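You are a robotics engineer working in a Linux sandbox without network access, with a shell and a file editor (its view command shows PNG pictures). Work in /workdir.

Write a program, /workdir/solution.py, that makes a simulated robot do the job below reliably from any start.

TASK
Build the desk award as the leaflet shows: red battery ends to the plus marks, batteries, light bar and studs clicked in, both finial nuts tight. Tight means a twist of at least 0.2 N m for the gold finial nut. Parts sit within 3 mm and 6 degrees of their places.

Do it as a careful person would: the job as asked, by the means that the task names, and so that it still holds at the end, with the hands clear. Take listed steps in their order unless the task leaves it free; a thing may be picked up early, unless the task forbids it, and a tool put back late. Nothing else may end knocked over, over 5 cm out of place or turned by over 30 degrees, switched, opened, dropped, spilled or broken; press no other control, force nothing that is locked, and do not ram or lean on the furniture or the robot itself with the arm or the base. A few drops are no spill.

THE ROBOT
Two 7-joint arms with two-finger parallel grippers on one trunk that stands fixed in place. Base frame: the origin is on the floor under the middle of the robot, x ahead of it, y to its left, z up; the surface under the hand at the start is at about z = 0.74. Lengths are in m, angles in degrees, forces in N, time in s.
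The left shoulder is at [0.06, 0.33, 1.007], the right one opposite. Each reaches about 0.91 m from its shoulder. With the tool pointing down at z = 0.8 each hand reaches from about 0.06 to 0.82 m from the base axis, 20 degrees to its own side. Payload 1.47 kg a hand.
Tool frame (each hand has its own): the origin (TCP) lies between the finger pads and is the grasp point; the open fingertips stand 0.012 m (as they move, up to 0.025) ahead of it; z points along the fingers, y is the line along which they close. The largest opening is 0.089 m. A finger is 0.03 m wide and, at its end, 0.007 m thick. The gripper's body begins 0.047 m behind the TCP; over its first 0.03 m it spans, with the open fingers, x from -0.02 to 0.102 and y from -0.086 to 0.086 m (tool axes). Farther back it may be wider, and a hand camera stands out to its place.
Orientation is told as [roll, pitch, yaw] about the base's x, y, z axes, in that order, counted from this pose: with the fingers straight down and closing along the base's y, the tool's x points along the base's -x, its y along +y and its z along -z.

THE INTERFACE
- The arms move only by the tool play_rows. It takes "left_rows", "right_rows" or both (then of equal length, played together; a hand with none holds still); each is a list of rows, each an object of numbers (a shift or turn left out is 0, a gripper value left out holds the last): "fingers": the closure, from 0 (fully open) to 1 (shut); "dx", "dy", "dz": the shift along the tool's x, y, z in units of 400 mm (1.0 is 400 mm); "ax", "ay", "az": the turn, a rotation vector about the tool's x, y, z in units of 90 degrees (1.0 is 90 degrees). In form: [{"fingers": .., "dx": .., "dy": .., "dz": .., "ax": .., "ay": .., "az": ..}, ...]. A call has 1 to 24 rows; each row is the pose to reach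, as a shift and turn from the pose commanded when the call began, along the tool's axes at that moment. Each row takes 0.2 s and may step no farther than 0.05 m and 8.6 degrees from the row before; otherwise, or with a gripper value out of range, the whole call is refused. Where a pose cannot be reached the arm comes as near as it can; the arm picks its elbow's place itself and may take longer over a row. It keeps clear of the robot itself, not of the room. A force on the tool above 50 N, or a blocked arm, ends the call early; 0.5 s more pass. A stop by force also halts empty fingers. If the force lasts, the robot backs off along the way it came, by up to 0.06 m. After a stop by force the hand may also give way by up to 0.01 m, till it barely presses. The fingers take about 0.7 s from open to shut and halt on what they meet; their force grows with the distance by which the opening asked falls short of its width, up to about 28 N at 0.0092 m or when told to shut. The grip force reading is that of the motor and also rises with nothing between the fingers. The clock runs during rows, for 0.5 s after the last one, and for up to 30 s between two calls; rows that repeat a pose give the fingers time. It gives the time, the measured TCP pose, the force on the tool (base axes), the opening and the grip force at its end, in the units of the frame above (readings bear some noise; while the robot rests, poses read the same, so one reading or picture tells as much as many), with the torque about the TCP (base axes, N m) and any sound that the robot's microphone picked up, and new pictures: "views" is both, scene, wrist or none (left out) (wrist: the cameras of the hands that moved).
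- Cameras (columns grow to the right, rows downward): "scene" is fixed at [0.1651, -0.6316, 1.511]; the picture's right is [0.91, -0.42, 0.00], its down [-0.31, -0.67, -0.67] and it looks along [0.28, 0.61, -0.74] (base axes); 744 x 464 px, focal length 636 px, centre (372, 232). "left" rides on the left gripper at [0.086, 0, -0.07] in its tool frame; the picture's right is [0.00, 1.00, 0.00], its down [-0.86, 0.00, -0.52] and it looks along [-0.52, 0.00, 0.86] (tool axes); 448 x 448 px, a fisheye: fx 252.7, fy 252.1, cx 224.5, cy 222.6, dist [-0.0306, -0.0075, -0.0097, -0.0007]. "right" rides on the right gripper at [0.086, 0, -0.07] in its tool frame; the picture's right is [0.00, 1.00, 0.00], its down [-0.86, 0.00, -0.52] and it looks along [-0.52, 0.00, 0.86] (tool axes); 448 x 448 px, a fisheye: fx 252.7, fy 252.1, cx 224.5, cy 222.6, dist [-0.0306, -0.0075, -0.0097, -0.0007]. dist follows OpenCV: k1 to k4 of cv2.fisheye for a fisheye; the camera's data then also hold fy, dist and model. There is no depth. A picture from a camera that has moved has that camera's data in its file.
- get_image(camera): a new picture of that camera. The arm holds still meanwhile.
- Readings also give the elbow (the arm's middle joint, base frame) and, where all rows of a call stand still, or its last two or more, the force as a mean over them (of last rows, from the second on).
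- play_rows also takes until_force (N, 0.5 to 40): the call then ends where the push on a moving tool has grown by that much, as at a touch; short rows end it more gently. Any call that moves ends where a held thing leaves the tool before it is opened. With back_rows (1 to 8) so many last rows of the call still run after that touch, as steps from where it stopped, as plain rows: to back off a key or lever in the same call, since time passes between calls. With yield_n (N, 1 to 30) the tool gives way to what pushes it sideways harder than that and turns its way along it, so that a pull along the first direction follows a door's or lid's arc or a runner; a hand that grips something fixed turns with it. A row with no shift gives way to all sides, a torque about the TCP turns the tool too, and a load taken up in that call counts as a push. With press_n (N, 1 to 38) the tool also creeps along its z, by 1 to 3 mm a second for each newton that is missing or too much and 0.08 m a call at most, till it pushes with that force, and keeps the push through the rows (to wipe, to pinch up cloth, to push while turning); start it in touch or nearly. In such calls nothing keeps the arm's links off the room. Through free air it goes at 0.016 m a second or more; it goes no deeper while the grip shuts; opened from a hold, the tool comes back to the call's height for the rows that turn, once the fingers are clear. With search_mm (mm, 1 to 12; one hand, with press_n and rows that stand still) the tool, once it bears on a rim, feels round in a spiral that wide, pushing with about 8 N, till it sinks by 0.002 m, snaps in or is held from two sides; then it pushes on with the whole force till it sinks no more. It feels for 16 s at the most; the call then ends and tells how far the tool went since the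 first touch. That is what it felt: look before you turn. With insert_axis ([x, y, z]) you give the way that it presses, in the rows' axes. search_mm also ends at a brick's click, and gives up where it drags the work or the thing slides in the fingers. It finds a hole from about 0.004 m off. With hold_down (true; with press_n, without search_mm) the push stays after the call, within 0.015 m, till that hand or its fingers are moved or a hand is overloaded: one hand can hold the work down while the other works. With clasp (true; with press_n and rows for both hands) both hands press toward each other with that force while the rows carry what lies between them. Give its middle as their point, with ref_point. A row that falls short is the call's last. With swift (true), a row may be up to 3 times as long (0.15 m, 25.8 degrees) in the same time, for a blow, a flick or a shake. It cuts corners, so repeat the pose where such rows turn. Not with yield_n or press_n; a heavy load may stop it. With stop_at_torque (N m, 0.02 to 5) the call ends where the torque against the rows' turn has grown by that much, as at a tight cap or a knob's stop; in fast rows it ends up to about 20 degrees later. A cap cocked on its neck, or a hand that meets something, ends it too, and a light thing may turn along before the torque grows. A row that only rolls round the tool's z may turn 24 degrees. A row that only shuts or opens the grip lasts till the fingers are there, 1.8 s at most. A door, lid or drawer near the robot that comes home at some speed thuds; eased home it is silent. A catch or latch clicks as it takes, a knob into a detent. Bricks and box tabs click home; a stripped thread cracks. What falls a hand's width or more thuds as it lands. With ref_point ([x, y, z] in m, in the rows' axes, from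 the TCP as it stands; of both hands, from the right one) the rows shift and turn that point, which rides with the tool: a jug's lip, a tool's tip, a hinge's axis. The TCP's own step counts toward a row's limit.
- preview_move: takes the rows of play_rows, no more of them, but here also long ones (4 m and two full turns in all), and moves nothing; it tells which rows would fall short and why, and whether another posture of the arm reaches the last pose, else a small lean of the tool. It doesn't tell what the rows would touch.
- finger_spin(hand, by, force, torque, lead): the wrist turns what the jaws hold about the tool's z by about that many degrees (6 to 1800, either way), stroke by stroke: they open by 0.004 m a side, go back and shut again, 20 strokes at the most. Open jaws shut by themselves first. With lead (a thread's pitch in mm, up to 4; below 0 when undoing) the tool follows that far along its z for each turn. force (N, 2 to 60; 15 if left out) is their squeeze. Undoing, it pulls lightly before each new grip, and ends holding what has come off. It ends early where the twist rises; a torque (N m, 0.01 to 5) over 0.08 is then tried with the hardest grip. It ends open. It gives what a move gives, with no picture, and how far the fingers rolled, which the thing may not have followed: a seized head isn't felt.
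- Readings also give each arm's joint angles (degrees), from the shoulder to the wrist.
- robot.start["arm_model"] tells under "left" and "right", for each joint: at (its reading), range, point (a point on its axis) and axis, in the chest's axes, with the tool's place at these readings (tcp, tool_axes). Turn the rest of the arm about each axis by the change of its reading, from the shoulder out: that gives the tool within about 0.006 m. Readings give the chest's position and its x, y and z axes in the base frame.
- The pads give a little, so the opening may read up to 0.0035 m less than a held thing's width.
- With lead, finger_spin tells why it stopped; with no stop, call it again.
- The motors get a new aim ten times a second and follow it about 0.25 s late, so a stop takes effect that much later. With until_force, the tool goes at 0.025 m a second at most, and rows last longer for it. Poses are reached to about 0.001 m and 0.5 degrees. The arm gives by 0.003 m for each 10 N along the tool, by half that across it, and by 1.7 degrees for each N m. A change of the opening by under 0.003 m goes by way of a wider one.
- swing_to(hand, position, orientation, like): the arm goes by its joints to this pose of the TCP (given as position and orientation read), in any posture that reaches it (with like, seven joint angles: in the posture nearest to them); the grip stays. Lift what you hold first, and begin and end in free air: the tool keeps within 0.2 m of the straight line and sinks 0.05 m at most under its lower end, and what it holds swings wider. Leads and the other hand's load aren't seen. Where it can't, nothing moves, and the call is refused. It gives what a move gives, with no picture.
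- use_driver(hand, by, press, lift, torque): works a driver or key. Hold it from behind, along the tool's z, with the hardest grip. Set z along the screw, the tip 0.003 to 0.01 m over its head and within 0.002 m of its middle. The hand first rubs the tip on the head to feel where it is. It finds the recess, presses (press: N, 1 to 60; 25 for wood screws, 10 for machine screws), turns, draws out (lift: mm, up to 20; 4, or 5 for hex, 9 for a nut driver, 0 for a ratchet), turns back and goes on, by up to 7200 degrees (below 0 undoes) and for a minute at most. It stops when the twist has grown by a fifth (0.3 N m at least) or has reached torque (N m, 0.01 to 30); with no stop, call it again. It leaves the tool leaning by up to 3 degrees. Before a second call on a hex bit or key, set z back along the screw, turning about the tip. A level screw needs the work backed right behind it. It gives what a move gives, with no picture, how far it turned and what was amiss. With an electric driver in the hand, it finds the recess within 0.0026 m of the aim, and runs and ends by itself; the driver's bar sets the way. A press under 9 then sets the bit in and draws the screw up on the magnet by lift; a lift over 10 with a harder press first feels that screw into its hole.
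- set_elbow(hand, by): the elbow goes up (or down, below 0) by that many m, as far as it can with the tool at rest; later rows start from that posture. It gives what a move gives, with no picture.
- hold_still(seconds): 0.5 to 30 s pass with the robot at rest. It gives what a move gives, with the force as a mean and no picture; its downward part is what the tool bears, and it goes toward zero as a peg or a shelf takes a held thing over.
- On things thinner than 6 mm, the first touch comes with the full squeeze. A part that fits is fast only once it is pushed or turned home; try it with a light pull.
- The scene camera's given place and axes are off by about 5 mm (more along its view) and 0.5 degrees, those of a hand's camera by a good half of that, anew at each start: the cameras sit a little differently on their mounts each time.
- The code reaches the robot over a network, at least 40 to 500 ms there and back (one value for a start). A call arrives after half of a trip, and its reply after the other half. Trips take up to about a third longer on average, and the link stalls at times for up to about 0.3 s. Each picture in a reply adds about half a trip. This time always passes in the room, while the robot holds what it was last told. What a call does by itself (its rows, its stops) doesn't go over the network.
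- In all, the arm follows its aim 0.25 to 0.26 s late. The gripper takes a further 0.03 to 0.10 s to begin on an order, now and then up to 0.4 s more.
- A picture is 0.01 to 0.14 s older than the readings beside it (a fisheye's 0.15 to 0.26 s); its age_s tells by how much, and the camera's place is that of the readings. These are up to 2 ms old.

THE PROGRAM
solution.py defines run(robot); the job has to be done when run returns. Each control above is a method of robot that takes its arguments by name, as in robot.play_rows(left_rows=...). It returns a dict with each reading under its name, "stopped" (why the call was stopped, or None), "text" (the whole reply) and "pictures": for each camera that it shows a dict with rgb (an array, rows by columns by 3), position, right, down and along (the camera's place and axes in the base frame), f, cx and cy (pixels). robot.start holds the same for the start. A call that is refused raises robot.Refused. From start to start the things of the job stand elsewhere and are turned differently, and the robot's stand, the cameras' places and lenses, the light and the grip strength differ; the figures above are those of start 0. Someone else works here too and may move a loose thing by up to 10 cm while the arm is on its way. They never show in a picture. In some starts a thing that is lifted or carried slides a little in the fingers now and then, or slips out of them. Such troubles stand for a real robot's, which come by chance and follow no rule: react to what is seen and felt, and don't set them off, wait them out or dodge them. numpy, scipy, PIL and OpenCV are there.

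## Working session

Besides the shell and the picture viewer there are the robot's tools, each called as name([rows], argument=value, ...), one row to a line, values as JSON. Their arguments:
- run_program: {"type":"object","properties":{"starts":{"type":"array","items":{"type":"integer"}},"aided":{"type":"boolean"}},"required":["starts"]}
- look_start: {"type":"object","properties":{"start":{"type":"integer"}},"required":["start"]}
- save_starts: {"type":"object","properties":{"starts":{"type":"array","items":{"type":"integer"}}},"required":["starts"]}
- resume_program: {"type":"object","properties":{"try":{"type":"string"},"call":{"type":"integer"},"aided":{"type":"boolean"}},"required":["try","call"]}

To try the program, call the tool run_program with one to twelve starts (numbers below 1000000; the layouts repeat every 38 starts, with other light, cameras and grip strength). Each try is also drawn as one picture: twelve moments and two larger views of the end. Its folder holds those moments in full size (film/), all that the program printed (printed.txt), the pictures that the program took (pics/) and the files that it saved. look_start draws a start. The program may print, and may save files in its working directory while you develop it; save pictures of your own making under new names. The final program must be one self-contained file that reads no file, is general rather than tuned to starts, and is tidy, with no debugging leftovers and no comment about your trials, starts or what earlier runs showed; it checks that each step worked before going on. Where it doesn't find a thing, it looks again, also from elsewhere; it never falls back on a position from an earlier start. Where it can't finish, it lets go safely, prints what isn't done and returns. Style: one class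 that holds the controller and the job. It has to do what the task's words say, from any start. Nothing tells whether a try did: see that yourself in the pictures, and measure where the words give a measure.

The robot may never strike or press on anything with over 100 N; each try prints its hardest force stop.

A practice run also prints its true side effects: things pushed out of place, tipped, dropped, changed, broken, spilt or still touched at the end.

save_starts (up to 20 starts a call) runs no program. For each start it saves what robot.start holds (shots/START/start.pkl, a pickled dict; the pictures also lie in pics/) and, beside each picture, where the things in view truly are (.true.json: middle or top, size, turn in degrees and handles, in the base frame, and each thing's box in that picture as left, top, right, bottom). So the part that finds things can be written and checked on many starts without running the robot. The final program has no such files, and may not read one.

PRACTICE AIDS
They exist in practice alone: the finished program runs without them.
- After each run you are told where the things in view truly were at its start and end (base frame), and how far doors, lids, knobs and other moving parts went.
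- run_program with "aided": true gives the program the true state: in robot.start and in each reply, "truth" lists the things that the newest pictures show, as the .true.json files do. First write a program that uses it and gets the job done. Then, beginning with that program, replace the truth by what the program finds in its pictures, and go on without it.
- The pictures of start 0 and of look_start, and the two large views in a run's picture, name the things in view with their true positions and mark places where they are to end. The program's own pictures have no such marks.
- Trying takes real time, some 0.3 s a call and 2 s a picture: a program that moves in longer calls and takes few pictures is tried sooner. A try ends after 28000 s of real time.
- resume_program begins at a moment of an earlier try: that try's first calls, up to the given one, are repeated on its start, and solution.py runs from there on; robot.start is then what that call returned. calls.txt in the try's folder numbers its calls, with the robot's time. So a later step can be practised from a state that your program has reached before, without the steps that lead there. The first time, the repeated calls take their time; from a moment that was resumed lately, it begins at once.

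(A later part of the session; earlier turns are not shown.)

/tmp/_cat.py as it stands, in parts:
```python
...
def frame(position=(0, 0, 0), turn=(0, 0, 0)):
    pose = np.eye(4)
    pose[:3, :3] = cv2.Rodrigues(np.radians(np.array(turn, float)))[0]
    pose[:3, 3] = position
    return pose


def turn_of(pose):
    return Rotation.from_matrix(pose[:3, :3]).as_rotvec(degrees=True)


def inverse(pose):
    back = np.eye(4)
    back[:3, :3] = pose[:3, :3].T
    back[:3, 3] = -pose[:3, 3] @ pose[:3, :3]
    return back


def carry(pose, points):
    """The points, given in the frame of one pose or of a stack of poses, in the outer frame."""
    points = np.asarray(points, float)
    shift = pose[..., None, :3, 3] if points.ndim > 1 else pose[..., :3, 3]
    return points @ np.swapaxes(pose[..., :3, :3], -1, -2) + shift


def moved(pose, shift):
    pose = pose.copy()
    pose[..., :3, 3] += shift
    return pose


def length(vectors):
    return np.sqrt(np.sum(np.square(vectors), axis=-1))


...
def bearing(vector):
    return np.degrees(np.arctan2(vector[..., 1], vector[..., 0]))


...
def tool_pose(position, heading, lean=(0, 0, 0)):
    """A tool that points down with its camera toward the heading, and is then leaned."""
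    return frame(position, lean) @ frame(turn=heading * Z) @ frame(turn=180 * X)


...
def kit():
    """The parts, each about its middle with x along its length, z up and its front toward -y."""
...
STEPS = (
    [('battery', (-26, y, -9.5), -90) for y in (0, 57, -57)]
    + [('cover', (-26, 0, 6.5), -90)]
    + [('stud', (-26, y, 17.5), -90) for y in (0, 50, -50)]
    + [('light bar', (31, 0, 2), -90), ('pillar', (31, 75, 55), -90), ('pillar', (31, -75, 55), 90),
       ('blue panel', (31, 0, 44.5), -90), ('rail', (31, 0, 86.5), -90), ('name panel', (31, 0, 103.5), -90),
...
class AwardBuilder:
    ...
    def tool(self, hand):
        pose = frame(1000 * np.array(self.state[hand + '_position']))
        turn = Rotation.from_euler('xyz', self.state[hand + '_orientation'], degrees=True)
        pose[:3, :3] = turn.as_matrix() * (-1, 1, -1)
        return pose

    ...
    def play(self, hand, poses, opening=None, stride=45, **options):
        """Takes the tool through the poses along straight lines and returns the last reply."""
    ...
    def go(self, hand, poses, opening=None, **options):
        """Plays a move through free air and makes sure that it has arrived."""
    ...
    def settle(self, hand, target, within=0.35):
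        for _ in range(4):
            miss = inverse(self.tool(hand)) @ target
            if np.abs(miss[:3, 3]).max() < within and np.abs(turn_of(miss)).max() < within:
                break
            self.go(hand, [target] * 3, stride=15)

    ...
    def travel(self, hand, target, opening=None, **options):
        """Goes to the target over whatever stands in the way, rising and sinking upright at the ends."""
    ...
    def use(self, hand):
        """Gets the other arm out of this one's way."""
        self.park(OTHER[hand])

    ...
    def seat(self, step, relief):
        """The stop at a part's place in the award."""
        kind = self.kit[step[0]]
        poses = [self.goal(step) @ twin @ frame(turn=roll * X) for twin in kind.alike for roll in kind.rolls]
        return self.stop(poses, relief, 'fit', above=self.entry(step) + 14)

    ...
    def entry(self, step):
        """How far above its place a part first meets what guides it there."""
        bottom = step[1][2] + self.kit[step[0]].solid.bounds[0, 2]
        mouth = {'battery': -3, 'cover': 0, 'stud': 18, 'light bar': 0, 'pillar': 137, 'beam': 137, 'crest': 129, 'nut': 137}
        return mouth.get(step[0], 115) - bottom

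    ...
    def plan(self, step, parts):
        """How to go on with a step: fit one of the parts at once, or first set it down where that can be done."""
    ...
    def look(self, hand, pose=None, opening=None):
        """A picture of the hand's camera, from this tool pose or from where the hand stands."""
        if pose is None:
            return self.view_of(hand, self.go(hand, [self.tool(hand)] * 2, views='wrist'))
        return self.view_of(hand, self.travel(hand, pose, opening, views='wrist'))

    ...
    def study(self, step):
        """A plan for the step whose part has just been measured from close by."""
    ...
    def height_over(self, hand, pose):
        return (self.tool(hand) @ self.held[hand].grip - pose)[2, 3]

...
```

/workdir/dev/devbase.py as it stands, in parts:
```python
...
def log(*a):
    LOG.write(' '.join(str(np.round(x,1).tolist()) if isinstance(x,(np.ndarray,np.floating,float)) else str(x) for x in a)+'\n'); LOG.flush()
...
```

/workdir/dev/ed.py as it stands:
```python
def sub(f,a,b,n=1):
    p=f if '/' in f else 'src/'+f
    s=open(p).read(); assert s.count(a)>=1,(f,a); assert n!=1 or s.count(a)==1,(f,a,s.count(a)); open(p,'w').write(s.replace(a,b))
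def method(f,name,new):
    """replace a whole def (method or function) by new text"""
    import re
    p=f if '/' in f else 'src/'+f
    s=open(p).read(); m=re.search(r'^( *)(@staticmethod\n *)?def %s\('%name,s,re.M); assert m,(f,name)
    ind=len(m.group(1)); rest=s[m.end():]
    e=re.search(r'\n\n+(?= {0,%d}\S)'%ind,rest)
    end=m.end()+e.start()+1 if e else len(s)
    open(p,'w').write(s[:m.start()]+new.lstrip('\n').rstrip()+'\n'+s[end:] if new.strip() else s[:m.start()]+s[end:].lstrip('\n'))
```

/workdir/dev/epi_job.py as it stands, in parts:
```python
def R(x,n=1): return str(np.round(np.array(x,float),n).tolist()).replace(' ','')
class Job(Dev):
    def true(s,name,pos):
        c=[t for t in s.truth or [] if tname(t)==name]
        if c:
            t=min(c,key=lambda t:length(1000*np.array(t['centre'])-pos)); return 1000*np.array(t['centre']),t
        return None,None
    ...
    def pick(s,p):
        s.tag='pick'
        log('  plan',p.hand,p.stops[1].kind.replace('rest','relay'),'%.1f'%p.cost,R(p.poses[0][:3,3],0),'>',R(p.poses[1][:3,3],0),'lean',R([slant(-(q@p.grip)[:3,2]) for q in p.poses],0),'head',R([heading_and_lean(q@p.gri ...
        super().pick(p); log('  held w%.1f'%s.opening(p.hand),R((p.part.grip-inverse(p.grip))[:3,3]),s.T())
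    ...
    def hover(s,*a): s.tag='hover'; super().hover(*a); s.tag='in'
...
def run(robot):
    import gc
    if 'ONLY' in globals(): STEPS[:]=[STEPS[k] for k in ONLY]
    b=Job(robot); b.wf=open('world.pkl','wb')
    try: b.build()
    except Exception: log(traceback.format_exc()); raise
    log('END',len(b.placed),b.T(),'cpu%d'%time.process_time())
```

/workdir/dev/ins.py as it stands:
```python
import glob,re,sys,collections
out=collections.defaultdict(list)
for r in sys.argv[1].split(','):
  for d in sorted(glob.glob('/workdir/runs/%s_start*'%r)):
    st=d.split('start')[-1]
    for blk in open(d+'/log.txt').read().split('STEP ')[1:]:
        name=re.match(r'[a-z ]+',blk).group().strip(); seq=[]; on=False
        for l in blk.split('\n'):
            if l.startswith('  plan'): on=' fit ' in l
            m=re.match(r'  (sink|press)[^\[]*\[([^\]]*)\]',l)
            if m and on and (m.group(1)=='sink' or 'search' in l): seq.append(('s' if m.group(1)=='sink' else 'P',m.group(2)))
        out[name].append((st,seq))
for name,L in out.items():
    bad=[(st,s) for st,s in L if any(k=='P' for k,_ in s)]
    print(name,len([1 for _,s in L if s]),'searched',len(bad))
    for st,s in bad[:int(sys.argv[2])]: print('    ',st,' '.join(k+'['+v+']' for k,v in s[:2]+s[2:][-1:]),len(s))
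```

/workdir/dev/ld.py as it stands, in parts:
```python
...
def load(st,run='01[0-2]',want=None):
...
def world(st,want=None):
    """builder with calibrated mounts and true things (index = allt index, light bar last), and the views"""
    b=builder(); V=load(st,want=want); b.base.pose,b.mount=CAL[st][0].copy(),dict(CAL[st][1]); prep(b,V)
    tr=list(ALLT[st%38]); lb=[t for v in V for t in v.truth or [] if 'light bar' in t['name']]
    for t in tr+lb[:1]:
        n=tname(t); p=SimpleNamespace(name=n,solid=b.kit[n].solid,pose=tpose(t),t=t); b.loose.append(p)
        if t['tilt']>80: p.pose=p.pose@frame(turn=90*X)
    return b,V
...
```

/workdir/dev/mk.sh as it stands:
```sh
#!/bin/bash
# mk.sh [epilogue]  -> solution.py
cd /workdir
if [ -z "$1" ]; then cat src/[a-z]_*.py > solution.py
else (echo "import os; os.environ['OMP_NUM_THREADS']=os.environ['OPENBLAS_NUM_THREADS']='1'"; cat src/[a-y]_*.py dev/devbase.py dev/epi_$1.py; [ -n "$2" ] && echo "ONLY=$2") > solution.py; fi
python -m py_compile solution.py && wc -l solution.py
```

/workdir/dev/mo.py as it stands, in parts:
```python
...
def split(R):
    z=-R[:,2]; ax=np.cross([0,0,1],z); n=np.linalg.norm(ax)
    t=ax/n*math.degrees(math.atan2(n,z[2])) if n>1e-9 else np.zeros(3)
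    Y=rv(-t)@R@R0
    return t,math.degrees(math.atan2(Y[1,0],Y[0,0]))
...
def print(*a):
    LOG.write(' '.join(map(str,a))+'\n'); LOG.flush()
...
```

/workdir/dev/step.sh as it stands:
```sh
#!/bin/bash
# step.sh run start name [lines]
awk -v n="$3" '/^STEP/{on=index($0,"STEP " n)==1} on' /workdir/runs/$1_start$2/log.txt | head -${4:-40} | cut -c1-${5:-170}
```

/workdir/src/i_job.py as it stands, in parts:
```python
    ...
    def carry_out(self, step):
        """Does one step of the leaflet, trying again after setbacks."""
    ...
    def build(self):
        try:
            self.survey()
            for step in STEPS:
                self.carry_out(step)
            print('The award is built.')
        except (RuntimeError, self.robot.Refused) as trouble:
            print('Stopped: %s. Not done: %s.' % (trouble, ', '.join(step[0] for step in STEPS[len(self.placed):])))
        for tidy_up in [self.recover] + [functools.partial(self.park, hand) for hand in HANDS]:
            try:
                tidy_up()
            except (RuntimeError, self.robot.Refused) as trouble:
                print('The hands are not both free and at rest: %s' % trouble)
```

```bash
cd /workdir; cat runs/01[3-6]*/log.txt | grep -o "\(snap\|pop\|thud\|crack\|click\)[a-z ,;]*$" | sort | uniq -c; python dev/ins.py 013,014,015,016 40 2>&1 | awk '/^(blue|rail|name|beam|cover|pillar|crest|stud)/{on=1} /^(nut|light|batt)/{on=0} on' | cut -c1-120
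```

```text
      2 pop
    165 snap
      1 thud
cover 25 searched 14
     31 s[-0.4,-0.5,3.1] P[-1.2,1.0,-2.3] s[-1.2,1.0,-2.3] 3
     76 s[1.0,-0.1,4.0] P[0.2,-0.6,-1.4] s[0.1,-0.9,-1.4] 3
     77 s[0.0,-0.1,3.9] P[-1.0,0.8,-2.0] s[-0.9,0.7,-2.1] 3
     78 s[-0.1,0.9,3.4] P[1.9,1.0,-0.8] s[1.9,1.1,-0.8] 3
     79 s[0.3,1.5,3.6] P[-1.8,1.9,-2.5] s[-1.8,1.7,-2.5] 3
     83 s[0.4,0.4,2.6] P[0.1,-0.2,-3.4] s[0.3,-0.4,-3.4] 3
     85 s[-0.4,0.1,3.2] P[-1.4,0.7,-2.1] s[-1.4,0.5,-2.1] 3
     117 s[-0.2,-0.2,3.6] P[-1.1,-0.2,-3.4] s[-1.1,-0.2,-3.4] 3
     119 s[0.3,-0.2,2.0] P[0.3,1.5,-1.4] s[0.4,1.6,-1.4] 3
     121 s[0.1,-0.3,3.2] P[1.3,-0.0,1.9] s[-2.8,-2.5,-0.7] 5
     125 s[-0.3,-0.3,2.8] P[-1.1,1.4,-1.8] s[-1.0,1.4,-1.9] 3
     133 s[0.1,-0.2,3.5] P[-1.3,1.5,-1.6] s[-1.0,1.1,-1.6] 3
     136 s[-0.0,-0.7,4.0] P[-1.4,0.6,-1.0] s[-1.3,0.5,-1.0] 3
     151 s[0.7,0.5,3.8] P[0.2,0.2,-1.8] s[0.2,-0.2,-1.8] 3
stud 73 searched 10
     31 s[0.1,0.8,5.3] P[-0.2,-1.1,-1.6] s[-0.3,-1.0,-1.7] 3
     31 s[0.3,-0.1,6.1] P[-1.9,-0.9,0.0] s[-2.0,-0.9,0.0] 3
     78 s[1.6,1.4,6.4] P[-1.2,-0.8,0.4] s[-1.2,-0.8,0.4] 3
     78 s[0.6,0.3,6.4] P[-1.4,-1.8,0.5] s[-1.3,-1.4,0.5] 3
     86 s[1.2,-0.1,6.6] P[-0.1,-1.9,0.5] s[-0.0,-1.6,0.5] 3
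     87 s[-0.3,-0.5,5.7] P[-3.1,0.9,-0.1] s[-0.5,0.5,1.5] 4
     87 s[-0.0,-0.9,10.7] P[-3.7,-0.0,1.0] s[-3.6,0.0,1.0] 3
     121 s[0.7,0.6,9.6] P[-5.2,2.9,3.5] s[-5.2,2.9,3.5] 3
     121 s[-0.1,0.6,10.8] P[-4.9,2.0,4.1] s[2.3,-0.3,13.1] 6
     136 s[0.7,0.4,6.0] P[-1.2,-0.3,0.2] s[-1.0,0.1,0.2] 3
pillar 28 searched 9
     31 s[-0.4,-0.4,4.1] P[-0.4,-1.4,0.1] s[-0.3,-1.4,0.1] 3
     82 s[0.8,-0.9,141.9] P[-0.2,-0.2,60.8] s[-0.6,-0.0,0.0] 3
     82 s[-0.2,-0.4,49.8] P[0.5,-0.1,0.1] s[0.6,0.0,0.1] 3
     117 s[-1.0,-0.6,71.7] P[-1.1,-0.6,-1.6] s[-1.3,-0.3,-1.7] 3
     117 s[0.2,0.0,141.6] P[-0.4,-0.4,62.0] s[-1.6,-1.6,-1.0] 5
     125 s[-0.4,0.7,4.4] P[-2.8,-1.1,-0.1] s[-2.8,-0.9,-0.1] 3
     125 s[0.6,-0.5,123.2] P[0.3,-0.2,43.0] s[0.7,-0.0,0.6] 3
     142 s[-0.8,-1.3,3.3] P[-0.7,-1.8,-0.9] s[-0.3,-1.6,-0.9] 3
     144 s[0.2,0.1,4.5] P[0.3,-0.8,-0.1] s[0.4,-0.7,-0.1] 3
blue panel 14 searched 5
     125 s[-0.4,1.0,0.2] P[-0.9,0.5,-0.7] s[-1.0,1.0,-0.6] 3
     126 s[0.0,-0.5,101.9] P[-0.3,-0.0,22.7] s[-0.2,-0.1,0.8] 3
     133 s[0.8,-0.8,103.2] P[-1.0,0.3,23.5] s[-0.7,-0.5,0.3] 3
     136 s[-0.6,-0.0,101.4] P[0.1,0.0,22.2] s[-0.1,-0.1,1.2] 3
     137 s[-0.2,-0.8,104.2] P[0.8,5.6,90.0] s[-12.2,3.0,24.8] 14
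rail 13 searched 3
     31 s[-0.2,-0.5,30.4] P[0.6,-2.9,-1.8] s[0.6,-2.8,-1.8] 3
     119 s[0.2,-0.9,1.1] P[1.7,-1.1,-0.3] s[1.6,-1.2,-0.3] 3
     142 s[-0.5,-0.4,6.6] P[0.3,-1.6,-3.1] s[0.8,-1.7,-3.1] 3
name panel 12 searched 2
     82 s[0.4,-0.8,21.3] P[0.3,-0.8,15.4] s[1.3,0.1,3.5] 7
     125 s[0.2,0.1,18.0] P[-2.0,0.9,-0.5] s[-1.9,0.9,-0.5] 3
beam 11 searched 7
     78 s[1.7,0.6,3.9] P[2.1,0.3,-0.3] s[2.1,0.3,-0.3] 3
     117 s[0.9,-0.9,3.6] P[1.2,0.7,0.3] s[1.1,0.7,0.2] 3
     119 s[1.1,0.5,2.7] P[0.8,1.3,-0.1] s[0.5,1.2,-0.1] 3
     125 s[-0.0,-0.2,4.5] P[-1.2,0.4,0.6] s[-1.2,0.2,0.6] 3
     133 s[0.3,-1.0,5.4] P[0.9,0.2,1.4] s[0.5,0.1,1.3] 3
     142 s[0.0,0.0,2.5] P[-1.5,1.0,0.2] s[-1.3,0.8,0.2] 3
     151 s[1.3,-0.6,3.1] P[-1.3,-0.1,0.4] s[-1.2,-0.3,0.3] 3
crest 10 searched 1
     78 s[0.9,1.1,9.7] P[2.2,-2.6,0.1] s[2.1,-2.6,0.1] 3
```

```bash
cd /workdir
python - <<'E'
exec(open('/workdir/dev/ed.py').read())
sub('dev/epi_job.py',"""    if 'ONLY' in globals(): STEPS[:]=[STEPS[k] for k in ONLY]
    b=Job(robot); b.wf=open('world.pkl','wb')
    try: b.build()
""","""    if globals().get('ONLY'): STEPS[:]=[STEPS[k] for k in ONLY]
    b=Job(robot); b.wf=open('world.pkl','wb')
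    if 'RES' in globals():
        f=open('/workdir/runs/%03d_start%d/world.pkl'%RES[:2],'rb')
        for _ in range(RES[2]+1): w=pickle.load(f)
        b.mount,b.cast,b.base.pose=w['mount'],w['cast'],w['base']
        mk=lambda n,p:SimpleNamespace(name=n,solid=b.kit[n].solid,pose=p)
        b.loose=[mk(*x) for x in w['loose']]; b.placed=[mk(*x) for x in w['placed']]
        b.survey=lambda:None; b.clicks=sum(bool(b.kit[p.name].clicks) for p in b.placed)
        if 'UPTO' in globals(): STEPS[UPTO:]=[]
    try:
        if 'EXP' in globals(): exec(open('/workdir/dev/exp_%s.py'%EXP).read(),globals()); experiment(b)
        else: b.build()
""")
sub('i_job.py',"""            for step in STEPS:
                self.carry_out(step)""","""            while len(self.placed) < len(STEPS):
                self.carry_out(STEPS[len(self.placed)])""")
E
cat > dev/exp_slide.py <<'E'
def experiment(b):
    step=STEPS[len(b.placed)]; plan=b.study(step); b.pick(plan); h=plan.hand; seat=plan.poses[1]; entry=b.entry(step); part=plan.part
    def rep(t,r=None):
        F=np.array(b.state[h+'_wrist_force']); M=np.array(b.state[h+'_wrist_torque'])
        log('  ',t,R((b.tool(h)@part.grip-seat)[:3,3]-entry*Z),'F',R(F),'M',R(M,2))
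    def truth():
        v=b.look(h); c,t=b.true(part.name,seat[:3,3]); log('   truth',t and (R(c-(b.tool(h)@part.grip)[:3,3]),t['tilt']))
    b.hover(h,seat,entry+14); truth()
    for off in ((0,2.5),(0,-2.5),(2.5,0),(-2,2),(0,0)):
        log('trial',off)
        b.settle(h,moved(seat,(*off,entry+3))@inverse(part.grip))
        here=b.tool(h)
        r=b.play(h,[moved(here,-k*0.7*Z) for k in range(1,15)],until_force=2); rep('touch %s'%bool(r['stopped']))
        start=b.tool(h); pts=sorted(np.array(list(itertools.product(range(-2,3),repeat=2)))*1.2,key=lambda p:(round(length(p),1),bearing(p)))
        for p in pts:
            if b.height_over(h,seat)<entry-6: break
            here=b.tool(h); to=here.copy(); to[:2,3]=start[:2,3]+p
            b.play(h,[to]*4,press_n=2.5,insert_axis=[float(x) for x in -here[2,:3]]); rep('try %s'%R(p))
        b.play(h,[moved(b.tool(h),(entry+8-b.height_over(h,seat))*Z)],stride=5); truth()
E
grep "^STEP blue" runs/016_start137/log.txt; dev/step.sh 016 137 blue 14 130
```

```text
STEP blue panel 0 t546 c227 v76 cpu45
STEP blue panel 0 t546 c227 v76 cpu45
  re blue panel d[-0.4,0.4,0.1] y-89 t0 s0.82 f0.69 err[-1.1,0.6,0.1] ty-90,0 v78
  plan left fit 0.5 [548.0,181.0,784.0] > [505.0,-70.0,823.0] lean [0.0,0.0] head [-90.0,-90.0] grip [0.0,0.0,38.0] [26, 17]
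  held w7.8 [-0.2,0.0,-0.4] t566 c234 v79
  gauge [0.0,-0.0,0.0] err[-0.5,0.5,-0.6] ty-89,1 v79
  sink [-0.2,-0.8,104.2] F [0.0,0.0,-1.0] c240
   >> 241  row 7 (left hand): it sank and bears again, or is held from two sides
  press 10 {'search_mm': 3} [0.8,5.6,90.0] F [0.0,0.0,1.0] c241
  sink [1.0,5.5,90.1] F [1.0,0.0,-0.0] c242
   >> 243  row 7 (left hand): it sank and bears again, or is held from two sides
  press 10 {'search_mm': 4} [-3.3,5.7,89.6] F [0.0,-0.0,1.0] c243
  sink [-2.8,5.7,89.5] F [1.0,0.0,2.0] c244
  press 10 {'search_mm': 5} [-0.4,5.3,88.2] F [3.0,-1.0,6.0] c245
  sink [-1.3,5.4,88.6] F [2.0,-1.0,1.0] c246
```

```bash
cd /workdir; dev/mk.sh job "None;RES=(16,137,76);EXP='slide'"
```

```text
1762 solution.py
```

resume_program(try="016_start137", call=227, aided=true)

```text
start 137: the program ran to its end; ended at 719 s after 101 calls; force stops 0; side effects: award panel is still touched; picture: runs/018_start137/film.png
truly, at the start (base frame, m): maple battery cover middle [0.32, 0.18, 0.76], turned -90.0 degrees; grooved maple pillar middle [0.555, -0.26, 0.809], turned -90.0 degrees; grooved maple pillar middle [0.555, -0.33, 0.809], turned 90.0 degrees; blue play panel middle [0.549, 0.18, 0.784], turned -90.0 degrees; walnut middle rail middle [0.241, 0.099, 0.748], turned -84.0 degrees; gold name panel middle [0.645, 0.14, 0.759], turned -131.0 degrees; walnut top beam middle [0.353, -0.07, 0.756], turned -90.0 degrees; gold star crest middle [0.5, -0.4, 0.78], turned -90.0 degrees; green battery cell middle [0.267, -0.223, 0.756], turned 103.0 degrees; green battery cell middle [0.285, -0.485, 0.747], turned -51.0 degrees; green battery cell middle [0.468, -0.454, 0.753], turned 98.0 degrees; blue star stud middle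 [0.397, -0.4, 0.754], turned -64.0 degrees; blue star stud middle [0.302, -0.36, 0.754], turned 111.0 degrees; blue star stud middle [0.594, -0.487, 0.745], turned -64.0 degrees; gold finial nut middle [0.433, -0.305, 0.763], turned -67.0 degrees; gold finial nut middle [0.371, -0.216, 0.763], turned 173.0 degrees
truly, at the end (base frame, m): maple battery cover middle [0.449, -0.069, 0.785], turned -90.0 degrees; grooved maple pillar middle [0.505, 0.006, 0.834], turned -89.0 degrees; grooved maple pillar middle [0.506, -0.144, 0.834], turned 90.0 degrees; blue play panel middle [0.505, -0.07, 0.937], turned -89.0 degrees; walnut middle rail middle [0.241, 0.099, 0.748], turned -84.0 degrees; gold name panel middle [0.645, 0.14, 0.759], turned -131.0 degrees; walnut top beam middle [0.353, -0.07, 0.756], turned -90.0 degrees; gold star crest middle [0.5, -0.4, 0.78], turned -90.0 degrees; blue star stud middle [0.449, -0.069, 0.797], turned -18.0 degrees; blue star stud middle [0.449, -0.119, 0.797], turned 126.0 degrees; blue star stud middle [0.449, -0.019, 0.797], turned -23.0 degrees; gold finial nut middle [0.433, -0.305, 0.763], turned -67.0 degrees; gold finial nut middle [0.371, -0.216, 0.763], turned 173.0 degrees; white light bar middle [0.506, -0.069, 0.781], turned -90.0 degrees; walnut award plinth middle [0.475, -0.069, 0.833], turned -90.0 degrees; award work board middle [0.53, -0.07, 0.752], turned -90.0 degrees
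```

```bash
cd /workdir; cat runs/018_start137/log.txt | cut -c1-120 | head -90
```

```text
  re blue panel d[-0.5,0.4,0.0] y-89 t0 s0.82 f0.74 err[-1.2,0.6,0.1] ty-90,0 v2
  plan left fit 0.5 [548.0,181.0,784.0] > [505.0,-70.0,823.0] lean [0.0,0.0] head [-90.0,-90.0] grip [0.0,0.0,38.0] [26,
  held w7.7 [-0.3,0.0,-0.3] t571 c10 v3
  gauge [-0.1,0.0,0.3] err[-0.1,0.5,-0.8] ty-90,1 v3
   truth ('[0.4,-0.2,-0.9]', 1)
trial (0, 2.5)
   touch False [-0.6,1.3,-6.8] F [1.1,-0.3,-1.2] M [0.0,-0.02,-0.01]
   truth ('[0.6,-0.3,-0.9]', 1)
trial (0, -2.5)
   touch True [-0.3,-3.4,0.4] F [0.3,-0.2,0.5] M [-0.03,-0.02,-0.01]
   try [0.0,0.0] [-0.0,-3.1,0.1] F [-0.9,0.3,2.5] M [-0.13,0.02,-0.07]
   try [0.0,-1.2] [-0.1,-4.2,0.3] F [0.6,1.0,2.3] M [-0.12,0.01,0.0]
   try [1.2,0.0] [0.7,-3.9,-0.1] F [0.4,1.1,1.8] M [-0.15,0.02,-0.04]
   try [0.0,1.2] [-0.1,-2.4,-0.1] F [-0.5,-0.8,2.0] M [-0.21,-0.04,-0.01]
   try [-1.2,0.0] [-1.4,-3.7,0.0] F [0.1,0.1,2.8] M [-0.14,-0.02,0.03]
   try [-1.2,-1.2] [-1.5,-4.2,0.1] F [0.1,1.1,3.0] M [-0.1,-0.07,-0.03]
   try [1.2,-1.2] [0.4,-4.3,0.3] F [-1.5,1.8,3.3] M [-0.01,0.12,-0.08]
   try [1.2,1.2] [1.6,-2.9,-0.1] F [-0.6,-0.8,1.8] M [-0.11,-0.01,0.01]
   try [-1.2,1.2] [-1.2,-2.2,-0.1] F [0.5,-0.3,2.7] M [-0.21,-0.03,0.01]
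   try [0.0,-2.4] [-0.4,-4.5,0.3] F [-0.1,2.1,2.7] M [0.01,-0.02,0.02]
   try [2.4,0.0] [1.5,-4.6,0.3] F [-1.3,2.0,1.0] M [0.04,0.09,-0.07]
   try [0.0,2.4] [0.7,-1.7,-0.3] F [-0.5,0.7,1.3] M [-0.25,-0.03,0.03]
   try [-2.4,0.0] [-2.9,-3.0,-0.2] F [1.0,-0.4,3.2] M [-0.09,-0.09,-0.02]
   try [-2.4,-1.2] [-2.7,-4.3,0.0] F [0.2,2.0,2.5] M [0.03,-0.02,0.02]
   try [-1.2,-2.4] [-1.7,-4.5,0.5] F [-0.9,4.0,1.3] M [0.12,0.03,-0.05]
   try [1.2,-2.4] [0.1,-4.7,0.7] F [-1.2,6.2,2.0] M [0.25,0.13,-0.16]
   try [2.4,-1.2] [2.0,-4.9,0.7] F [-1.7,6.0,2.2] M [0.19,0.15,-0.14]
   try [2.4,1.2] [2.9,-4.2,-0.1] F [-0.7,0.1,2.3] M [-0.08,-0.01,-0.05]
   try [1.2,2.4] [0.7,-1.5,-0.5] F [0.2,-1.0,1.1] M [-0.15,-0.03,0.0]
   try [-1.2,2.4] [-0.7,-1.1,-0.8] F [0.0,0.1,2.9] M [-0.2,-0.05,0.05]
   try [-2.4,1.2] [-2.8,-1.4,-0.4] F [1.5,0.2,2.1] M [-0.02,-0.13,-0.02]
   try [-2.4,-2.4] [-2.7,-4.3,0.3] F [-0.9,4.7,3.5] M [0.04,0.04,-0.02]
   try [2.4,-2.4] [1.2,-4.5,0.4] F [-1.1,4.9,2.4] M [0.14,0.12,-0.1]
   try [2.4,2.4] [2.4,-3.8,0.0] F [-0.3,-0.2,1.3] M [0.0,0.05,0.02]
   try [-2.4,2.4] [-1.9,-0.7,-1.2] F [1.4,-0.1,1.3] M [0.07,-0.15,-0.14]
   truth ('[0.6,-0.2,-0.1]', 1)
trial (2.5, 0)
   touch True [1.4,-0.2,-0.9] F [0.2,0.4,0.1] M [0.04,0.03,0.0]
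   try [0.0,0.0] [1.2,-0.0,-2.7] F [-1.8,-0.6,1.4] M [-0.11,0.05,-0.04]
   try [0.0,-1.2] [1.7,-1.1,-2.6] F [-2.9,2.3,1.9] M [-0.09,0.21,-0.09]
   try [1.2,0.0] [2.1,-1.2,-2.6] F [-3.6,0.3,1.9] M [-0.08,0.29,-0.08]
   try [0.0,1.2] [1.8,0.6,-2.8] F [-3.4,-1.4,0.9] M [-0.16,0.19,-0.07]
   try [-1.2,0.0] [1.3,-0.2,-3.1] F [-0.9,1.0,1.5] M [-0.11,0.04,-0.05]
   try [-1.2,-1.2] [0.6,-1.1,-5.1] F [-0.1,0.5,-0.3] M [0.0,0.02,-0.03]
   try [1.2,-1.2] [1.4,-1.1,-8.6] F [-2.7,2.2,0.9] M [0.05,0.15,-0.12]
   truth ('[-0.2,-0.1,-0.9]', 1)
trial (-2, 2)
   touch True [-2.1,2.8,1.2] F [-0.1,0.1,0.3] M [0.05,0.02,-0.02]
   try [0.0,0.0] [-2.3,2.4,0.2] F [-0.4,-0.7,2.5] M [0.19,-0.04,0.0]
   try [0.0,-1.2] [-2.0,1.7,-0.2] F [-1.0,0.1,1.7] M [0.18,0.01,0.03]
   try [1.2,0.0] [-1.4,2.4,-0.3] F [-0.1,-0.1,2.1] M [0.14,0.02,0.03]
   try [0.0,1.2] [-2.4,3.7,-0.6] F [0.3,-1.4,2.3] M [0.11,-0.01,-0.02]
   try [-1.2,0.0] [-2.7,3.1,-0.8] F [-0.2,0.4,2.1] M [0.15,-0.03,-0.03]
   try [-1.2,-1.2] [-3.2,1.7,-0.9] F [0.4,-0.1,2.5] M [0.19,-0.07,0.01]
   try [1.2,-1.2] [-1.9,1.2,-1.2] F [0.0,0.3,2.7] M [0.18,0.07,0.01]
   try [1.2,1.2] [-0.3,3.2,-1.2] F [-1.0,-2.7,3.1] M [0.03,0.09,0.04]
   try [-1.2,1.2] [-2.3,3.6,-0.9] F [-0.1,-3.9,2.1] M [-0.08,-0.06,-0.1]
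   try [0.0,-2.4] [-3.0,2.3,-1.7] F [1.2,-0.1,-0.1] M [0.11,-0.08,0.06]
   try [2.4,0.0] [-0.2,1.8,-2.1] F [-1.1,0.1,2.1] M [0.14,0.02,0.03]
   try [0.0,2.4] [-1.9,2.9,-1.7] F [0.1,-3.3,1.7] M [-0.11,-0.04,-0.03]
   try [-2.4,0.0] [-3.2,3.1,-1.8] F [1.8,-3.2,1.7] M [-0.07,-0.08,0.01]
   try [-2.4,-1.2] [-4.1,2.9,-2.5] F [2.3,-1.2,2.1] M [0.08,-0.15,0.05]
   try [-1.2,-2.4] [-4.6,0.8,-3.4] F [0.4,-0.7,1.2] M [0.09,-0.04,0.03]
   try [1.2,-2.4] [-1.7,-0.5,-3.8] F [0.7,-0.2,1.7] M [0.16,-0.01,0.02]
   try [2.4,-1.2] [0.7,1.3,-4.7] F [-1.5,-0.8,2.3] M [0.15,0.12,-0.03]
   try [2.4,1.2] [0.4,1.9,-3.9] F [0.5,-5.1,1.5] M [-0.11,-0.02,-0.04]
   try [1.2,2.4] [-1.1,2.4,-3.1] F [2.3,-6.8,1.8] M [-0.33,-0.12,-0.15]
   try [-1.2,2.4] [-3.1,3.8,-2.3] F [1.1,-8.1,1.2] M [-0.38,-0.11,-0.11]
   try [-2.4,1.2] [-3.5,3.9,-2.3] F [1.7,-6.7,0.9] M [-0.38,-0.14,-0.06]
   try [-2.4,-2.4] [-3.6,3.2,-3.1] F [0.9,-3.1,2.5] M [0.01,-0.08,-0.12]
   try [2.4,-2.4] [-1.0,1.6,-4.0] F [0.2,0.5,1.5] M [0.11,0.02,0.0]
   try [2.4,2.4] [-0.8,2.9,-3.9] F [-1.3,-2.4,1.6] M [0.01,0.04,0.03]
   try [-2.4,2.4] [-3.0,3.3,-3.2] F [1.3,-5.3,2.1] M [-0.21,-0.09,-0.07]
   truth ('[0.2,-0.2,-0.2]', 0)
trial (0, 0)
   touch True [0.0,-0.5,-1.6] F [-0.4,0.8,-1.3] M [-0.01,-0.02,-0.03]
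   try [0.0,0.0] [-0.2,-0.6,-6.3] F [-0.5,0.4,-0.9] M [0.01,-0.02,-0.02]
   truth ('[-0.5,0.8,0.5]', 1)
END 10 t719 c101 v10 cpu3
```

```bash
cd /workdir; cat > dev/exp_drift.py <<'E'
def experiment(b):
    for h,p,head in (('left',(505,-70,990),-90),('right',(480,-50,960),40)):
        b.use(h); T=tool_pose(p,head); b.travel(h,moved(T,40*Z))
        def err():
            d=b.tool(h)@inverse(T); e=carry(b.tool(h),(0,0,70))-carry(T,(0,0,70)); return [*(b.tool(h)-T)[:2,3],*e[:2],turn_of(d)[2]]
        def slow(): here=b.tool(h); b.play(h,[moved(here,-k*0.7*Z) for k in range(1,8)],until_force=3)
        for mode in 'ABC':
            E=[];n=b.n
            for k in range(6):
                b.go(h,[moved(T,(*b.random.normal(0,25,2),30))@frame(turn=b.random.normal(0,8)*Z)]*2); b.go(h,[moved(T,14*Z)]*4)
                if mode=='A': b.settle(h,moved(T,4*Z))
                if mode=='B':
                    for z in (10,7,4): b.go(h,[moved(T,z*Z)]*2)
                if mode=='C':
                    for z in (11,8,6,4,2.5): b.go(h,[moved(T,z*Z)]*1)
                e0=err(); slow(); E.append(e0+err())
            E=np.array(E); log(h,mode,'calls',(b.n-n)/6-3,'before',R(np.sqrt((E[:,:5]**2).mean(0)),2),'after',R(np.sqrt((E[:,5:]**2).mean(0)),2),'max',R(np.abs(E[:,5:]).max(0),2))
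E
dev/mk.sh job "None;RES=(16,137,76);EXP='drift'"
```

```text
1762 solution.py
```

resume_program(try="016_start137", call=227)

```text
start 137: the program ran to its end; ended at 919 s after 251 calls; force stops 0; side effects: none; picture: runs/019_start137/film.png
truly, at the start (base frame, m): maple battery cover middle [0.32, 0.18, 0.76], turned -90.0 degrees; grooved maple pillar middle [0.555, -0.26, 0.809], turned -90.0 degrees; grooved maple pillar middle [0.555, -0.33, 0.809], turned 90.0 degrees; blue play panel middle [0.549, 0.18, 0.784], turned -90.0 degrees; walnut middle rail middle [0.241, 0.099, 0.748], turned -84.0 degrees; gold name panel middle [0.645, 0.14, 0.759], turned -131.0 degrees; walnut top beam middle [0.353, -0.07, 0.756], turned -90.0 degrees; gold star crest middle [0.5, -0.4, 0.78], turned -90.0 degrees; green battery cell middle [0.267, -0.223, 0.756], turned 103.0 degrees; green battery cell middle [0.285, -0.485, 0.747], turned -51.0 degrees; green battery cell middle [0.468, -0.454, 0.753], turned 98.0 degrees; blue star stud middle [0.397, -0.4, 0.754], turned -64.0 degrees; blue star stud middle [0.302, -0.36, 0.754], turned 111.0 degrees; blue star stud middle [0.594, -0.487, 0.745], turned -64.0 degrees; gold finial nut middle [0.433, -0.305, 0.763], turned -67.0 degrees; gold finial nut middle [0.371, -0.216, 0.763], turned 173.0 degrees
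truly, at the end (base frame, m): maple battery cover middle [0.449, -0.07, 0.785], turned -90.0 degrees; grooved maple pillar middle [0.506, 0.005, 0.834], turned -90.0 degrees; grooved maple pillar middle [0.506, -0.145, 0.834], turned 90.0 degrees; blue play panel middle [0.549, 0.18, 0.784], turned -90.0 degrees; walnut middle rail middle [0.241, 0.099, 0.748], turned -84.0 degrees; gold name panel middle [0.645, 0.14, 0.759], turned -131.0 degrees; walnut top beam middle [0.353, -0.07, 0.756], turned -90.0 degrees; gold star crest middle [0.5, -0.4, 0.78], turned -90.0 degrees; blue star stud middle [0.449, -0.07, 0.797], turned -18.0 degrees; blue star stud middle [0.449, -0.12, 0.797], turned 126.0 degrees; blue star stud middle [0.449, -0.02, 0.797], turned -23.0 degrees; gold finial nut middle [0.433, -0.305, 0.763], turned -67.0 degrees; gold finial nut middle [0.371, -0.216, 0.763], turned 173.0 degrees; white light bar middle [0.505, -0.07, 0.781], turned -90.0 degrees; walnut award plinth middle [0.474, -0.07, 0.833], turned -90.0 degrees; award work board middle [0.53, -0.07, 0.752], turned -90.0 degrees
```

```bash
cd /workdir; cat runs/019_start137/log.txt | cut -c1-160 | head -20
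```

```text
left A calls 3.0 before [0.5,0.25,0.42,0.35,0.2] after [0.59,0.42,0.45,0.57,0.2] max [1.0,0.8,0.63,1.17,0.3]
left B calls 3.0 before [0.37,0.44,0.32,0.62,0.23] after [0.43,0.53,0.37,0.64,0.23] max [0.8,0.8,0.68,1.07,0.3]
left C calls 5.0 before [0.4,0.24,0.37,0.34,0.12] after [0.4,0.38,0.38,0.42,0.09] max [0.6,0.9,0.72,0.78,0.1]
right A calls 3.5 before [0.37,0.58,0.58,0.54,0.2] after [0.32,0.52,0.57,0.49,0.18] max [0.6,0.8,1.12,0.8,0.3]
right B calls 3.0 before [0.6,0.49,0.63,0.51,0.18] after [0.56,0.64,0.55,0.7,0.15] max [0.8,1.3,0.89,1.38,0.2]
right C calls 5.0 before [0.35,0.51,0.34,0.55,0.04] after [0.47,0.35,0.47,0.44,0.06] max [0.7,0.6,0.78,0.74,0.1]
END 10 t918 c251 v0 cpu2
```

```bash
cd /workdir; sed -n '/^STEP stud -50/,/^STEP light/p' runs/016_start117/log.txt | cut -c1-130; cat > dev/chk.py <<'E'
import glob,re,sys,collections,numpy as np
A=collections.defaultdict(list);H=collections.defaultdict(list)
for r in sys.argv[1].split(','):
  for d in glob.glob('/workdir/runs/%s_start*'%r):
    for blk in open(d+'/log.txt').read().split('STEP ')[1:]:
        name=re.match(r'[a-z ]+',blk).group().strip(); h=None
        for l in blk.split('\n'):
            m=re.match(r'  (sink|press)[^\[]*\[([^\]]*)\]',l)
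            if m: h=float(m.group(2).split(',')[2])
            m=re.match(r'  check \[([^\]]*)\] \[([^\]]*)\].*TRUE\[([^\]]*)\]',l)
            if m:
                e,t=(np.array(eval(m.group(k))) for k in (1,3))
                if np.abs(t).max()<9: A[name].append([*(e-t),e[2],t[2],np.abs(eval(m.group(2))[:2]).max()]); H[name]+=[h] if h is not None else []
for n,a in A.items():
    a=np.array(a); print('%-11s n%3d err mean'%(n,len(a)),a[:,:3].mean(0).round(1),'sd',a[:,:3].std(0).round(1),'est z top',np.sort(a[:,3])[-3:],'true z top',np.sort(a[:,4])[-2:],'tilt',np.sort(a[:,5])[-2:],'held h top',np.sort(H[n])[-4:])
E
python dev/chk.py 015,016
```

```text
STEP stud -50 t510 c198 v64 cpu44
  re stud d[0.8,1.2,1.4] y-125 t30 s0.86 f0.71 err[0.5,1.0,0.6] ty149,33 v66
  re stud d[-0.2,-0.3,-1.2] y-129 t29 s0.43 f0.89 err[0.3,0.6,-0.6] ty149,33 v68
  plan left fit 3.8 [208.0,-45.0,750.0] > [399.0,80.0,796.0] lean [23.0,8.0] head [-162.0,-45.0] grip [2.0,-3.0,25.0] [42, 33]
  held w23.9 [-0.4,0.0,-0.4] t552 c214 v69
  gauge [0.3,0.3,-0.0] err[-0.7,0.1,-0.0] ty-90,2 v69
   >> 222 w 6 (left hand): the force on the tool changed by as much as was asked snap
  sink [0.5,-0.0,3.4] F [-1.0,0.0,-1.0] c222
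  check [0.4,0.3,1.0] [0.0,-0.0,0.0] f0.84 s0.84 TRUE[-0.1,-0.5,1.5] y-90 t1 v72
STEP light bar 0 t574 c225 v72 cpu47
battery     n 76 err mean [ 0.3  0.  -0.1] sd [0.8 0.8 0.6] est z top [1.7 1.7 1.8] true z top [2.5 3.5] tilt [2. 2.] held h top [800.9 801.1 801.1 801.1]
cover       n 24 err mean [ 0.1  0.3 -0.3] sd [0.8 0.9 0.4] est z top [-0.1  1.3  1.6] true z top [2.5 2.5] tilt [2. 3.] held h top [0.5 1.1 1.6 1.7]
stud        n 72 err mean [ 0.2 -0.1 -0.4] sd [1.7 1.  0.6] est z top [0.8 1.  1.1] true z top [3.5 3.5] tilt [1. 1.] held h top [ 3.5  3.6  4.8 13.1]
pillar      n 26 err mean [-0.8 -0.1 -0.3] sd [0.5 0.7 0.3] est z top [0.1 0.2 0.3] true z top [-0. -0.] tilt [1. 1.] held h top [0.6 0.6 0.7 0.8]
blue panel  n 12 err mean [ 0.   0.7 -0. ] sd [0.8 0.8 0.3] est z top [0.6 0.7 1.1] true z top [0.5 0.5] tilt [1. 1.] held h top [0.9 1.  1.1 1.2]
rail        n 12 err mean [-0.   0.5 -0.8] sd [0.7 1.  0.6] est z top [-0.1 -0.   0.2] true z top [0.5 0.5] tilt [1. 2.] held h top [0.4 0.5 0.6 1.2]
name panel  n 11 err mean [-0.  -0.1  1.2] sd [0.7 0.8 0.4] est z top [1.1 1.2 1.4] true z top [-0.5 -0.5] tilt [2. 2.] held h top [0.7 0.9 1.1 3.5]
beam        n 11 err mean [ 0.1 -0.3  0.2] sd [0.8 0.9 0.3] est z top [0.5 0.6 0.6] true z top [-0. -0.] tilt [0. 1.] held h top [0.3 0.4 0.6 1.3]
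crest       n 10 err mean [ 0.1 -0.4  0.4] sd [1.1 0.9 0.7] est z top [0.3 0.5 0.6] true z top [-0.5  0.5] tilt [1. 1.] held h top [0.4 0.5 0.5 0.6]
nut         n 19 err mean [-0.  -0.4 -0.1] sd [0.7 1.  0.2] est z top [0.3 0.3 0.4] true z top [-0. -0.] tilt [1. 1.] held h top [6.3 6.3 6.3 6.3]
light bar   n  2 err mean [ 0.4  0.7 -0.1] sd [0.1 0.1 0. ] est z top [-0.1  0.9] true z top [0. 1.] tilt [1. 2.] held h top [4.7 4.7]
```

```bash
cd /workdir; for d in runs/01[56]_start*; do echo -n "${d:5}: "; awk '/^STEP/{st=$2} /^  check/&&(st=="battery"||st=="cover"||st=="stud"){match($0,/TRUE\[[^]]*\]/); s=substr($0,RSTART+5,RLENGTH-6); split(s,a,","); split($2,e,","); printf "%s%s(%s) ",substr(st,1,1),a[3],substr(e[3],1,length(e[3])-1)} END{print ""}' $d/log.txt; done
```

```text
015_start76: b0.5(1.2) b0.5(0.7) b0.5(1.4) c-0.5(-0.6) s0.5(-0.0) s0.5(-0.5) s0.5(0.3) 
015_start77: b0.5(0.3) b1.5(0.8) b2.5(1.3) b0.5(0.3) c-0.5(-0.7) s0.5(0.3) s0.5(-0.1) s0.5(0.3) 
015_start78: b1.5(1.0) b1.5(1.4) b0.5(1.1) c-0.5(-0.5) s0.5(0.4) s0.5(0.5) s0.5(0.4) 
015_start79: b0.5(0.5) b0.5(1.4) b2.5(0.6) b0.5(0.5) c-0.5(-0.6) s0.5(-0.5) s0.5(0.3) 
015_start80: b0.5(0.3) b0.5(0.5) b0.5(1.1) c-0.5(-0.6) s0.5(-0.2) s0.5(0.2) s0.5(0.3) 
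015_start81: b0.5(0.5) b0.5(1.0) b0.5(0.8) c-0.5(-0.7) s0.5(0.7) s0.5(-0.0) s0.5(0.5) 
015_start82: b2.5(1.3) b1.5(1.7) b1.5(0.5) c0.5(-0.1) s0.5(0.5) s0.5(0.4) s0.5(0.5) 
015_start83: b0.5(1.0) b3.5(1.7) b0.5(0.4) b0.5(0.9) c-0.5(-0.5) s0.5(0.2) s0.5(0.4) s0.5(-0.3) 
015_start84: b0.5(0.6) b0.5(0.9) b0.5(0.5) c-0.5(-0.5) s0.5(0.8) s0.5(0.2) s0.5(0.7) 
015_start85: b0.5(0.1) b0.5(0.3) b0.5(0.2) c-0.5(-0.9) s0.5(-0.2) s0.5(-0.3) s0.5(-0.1) 
015_start86: b1.5(1.3) b1.5(1.1) b1.5(1.8) c0.5(-0.7) s0.5(0.8) s0.5(0.2) s0.5(0.1) 
015_start87: b0.5(0.8) b0.5(0.7) b1.5(1.4) c2.5(1.3) s0.5(0.8) s0.5(0.4) s1.5(0.7) s0.5(1.1) 
016_start117: b0.5(0.3) b0.5(1.0) b0.5(0.2) c-0.5(-0.7) s0.5(0.3) s0.5(0.4) s1.5(1.0) 
016_start119: b0.5(1.0) b0.5(1.1) b0.5(1.4) c-0.5(-0.4) s0.5(-0.0) s0.5(0.2) s0.5(0.5) 
016_start121: b0.5(0.3) b0.5(0.6) b0.5(0.9) c2.5(1.6) s2.5(0.6) s3.5(-0.0) s3.5(0.2) 
016_start124: b0.5(0.5) b0.5(-0.0) b0.5(0.6) c-0.5(-1.0) s0.5(0.2) s0.5(0.1) s0.5(0.5) 
016_start125: b0.5(0.5) b0.5(-0.1) b0.5(0.7) c-0.5(-1.1) s0.5(0.1) s0.5(0.1) s0.5(0.3) 
016_start126: b0.5(0.5) b2.5(1.4) b0.5(0.8) b0.5(1.5) c-0.5(-0.8) s0.5(0.2) s0.5(0.4) s0.5(0.4) 
016_start133: b0.5(0.1) b1.5(0.9) b0.5(1.3) c-0.5(-0.7) s0.5(0.0) s0.5(0.3) s0.5(0.2) 
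016_start136: b1.5(0.8) b0.5(0.1) b0.5(0.6) c-0.5(-0.2) s0.5(0.2) s0.5(0.1) s0.5(0.1) 
016_start137: b0.5(1.0) b0.5(0.7) b0.5(0.1) c-0.5(-0.3) s0.5(0.1) s0.5(-0.0) s0.5(0.4) 
016_start142: b0.5(0.4) b2.5(0.9) b0.5(0.4) c-0.5(-0.4) s0.5(0.6) s0.5(0.3) s0.5(-0.4) 
016_start144: b0.5(0.5) b1.5(1.2) b0.5(0.7) c0.5(-0.4) s0.5(0.1) s0.5(0.1) s0.5(0.3) 
016_start151: b1.5(0.5) b0.5(0.9) b1.5(1.4) c-0.5(-0.8) s0.5(0.3) s0.5(0.2) s0.5(0.2) 
```

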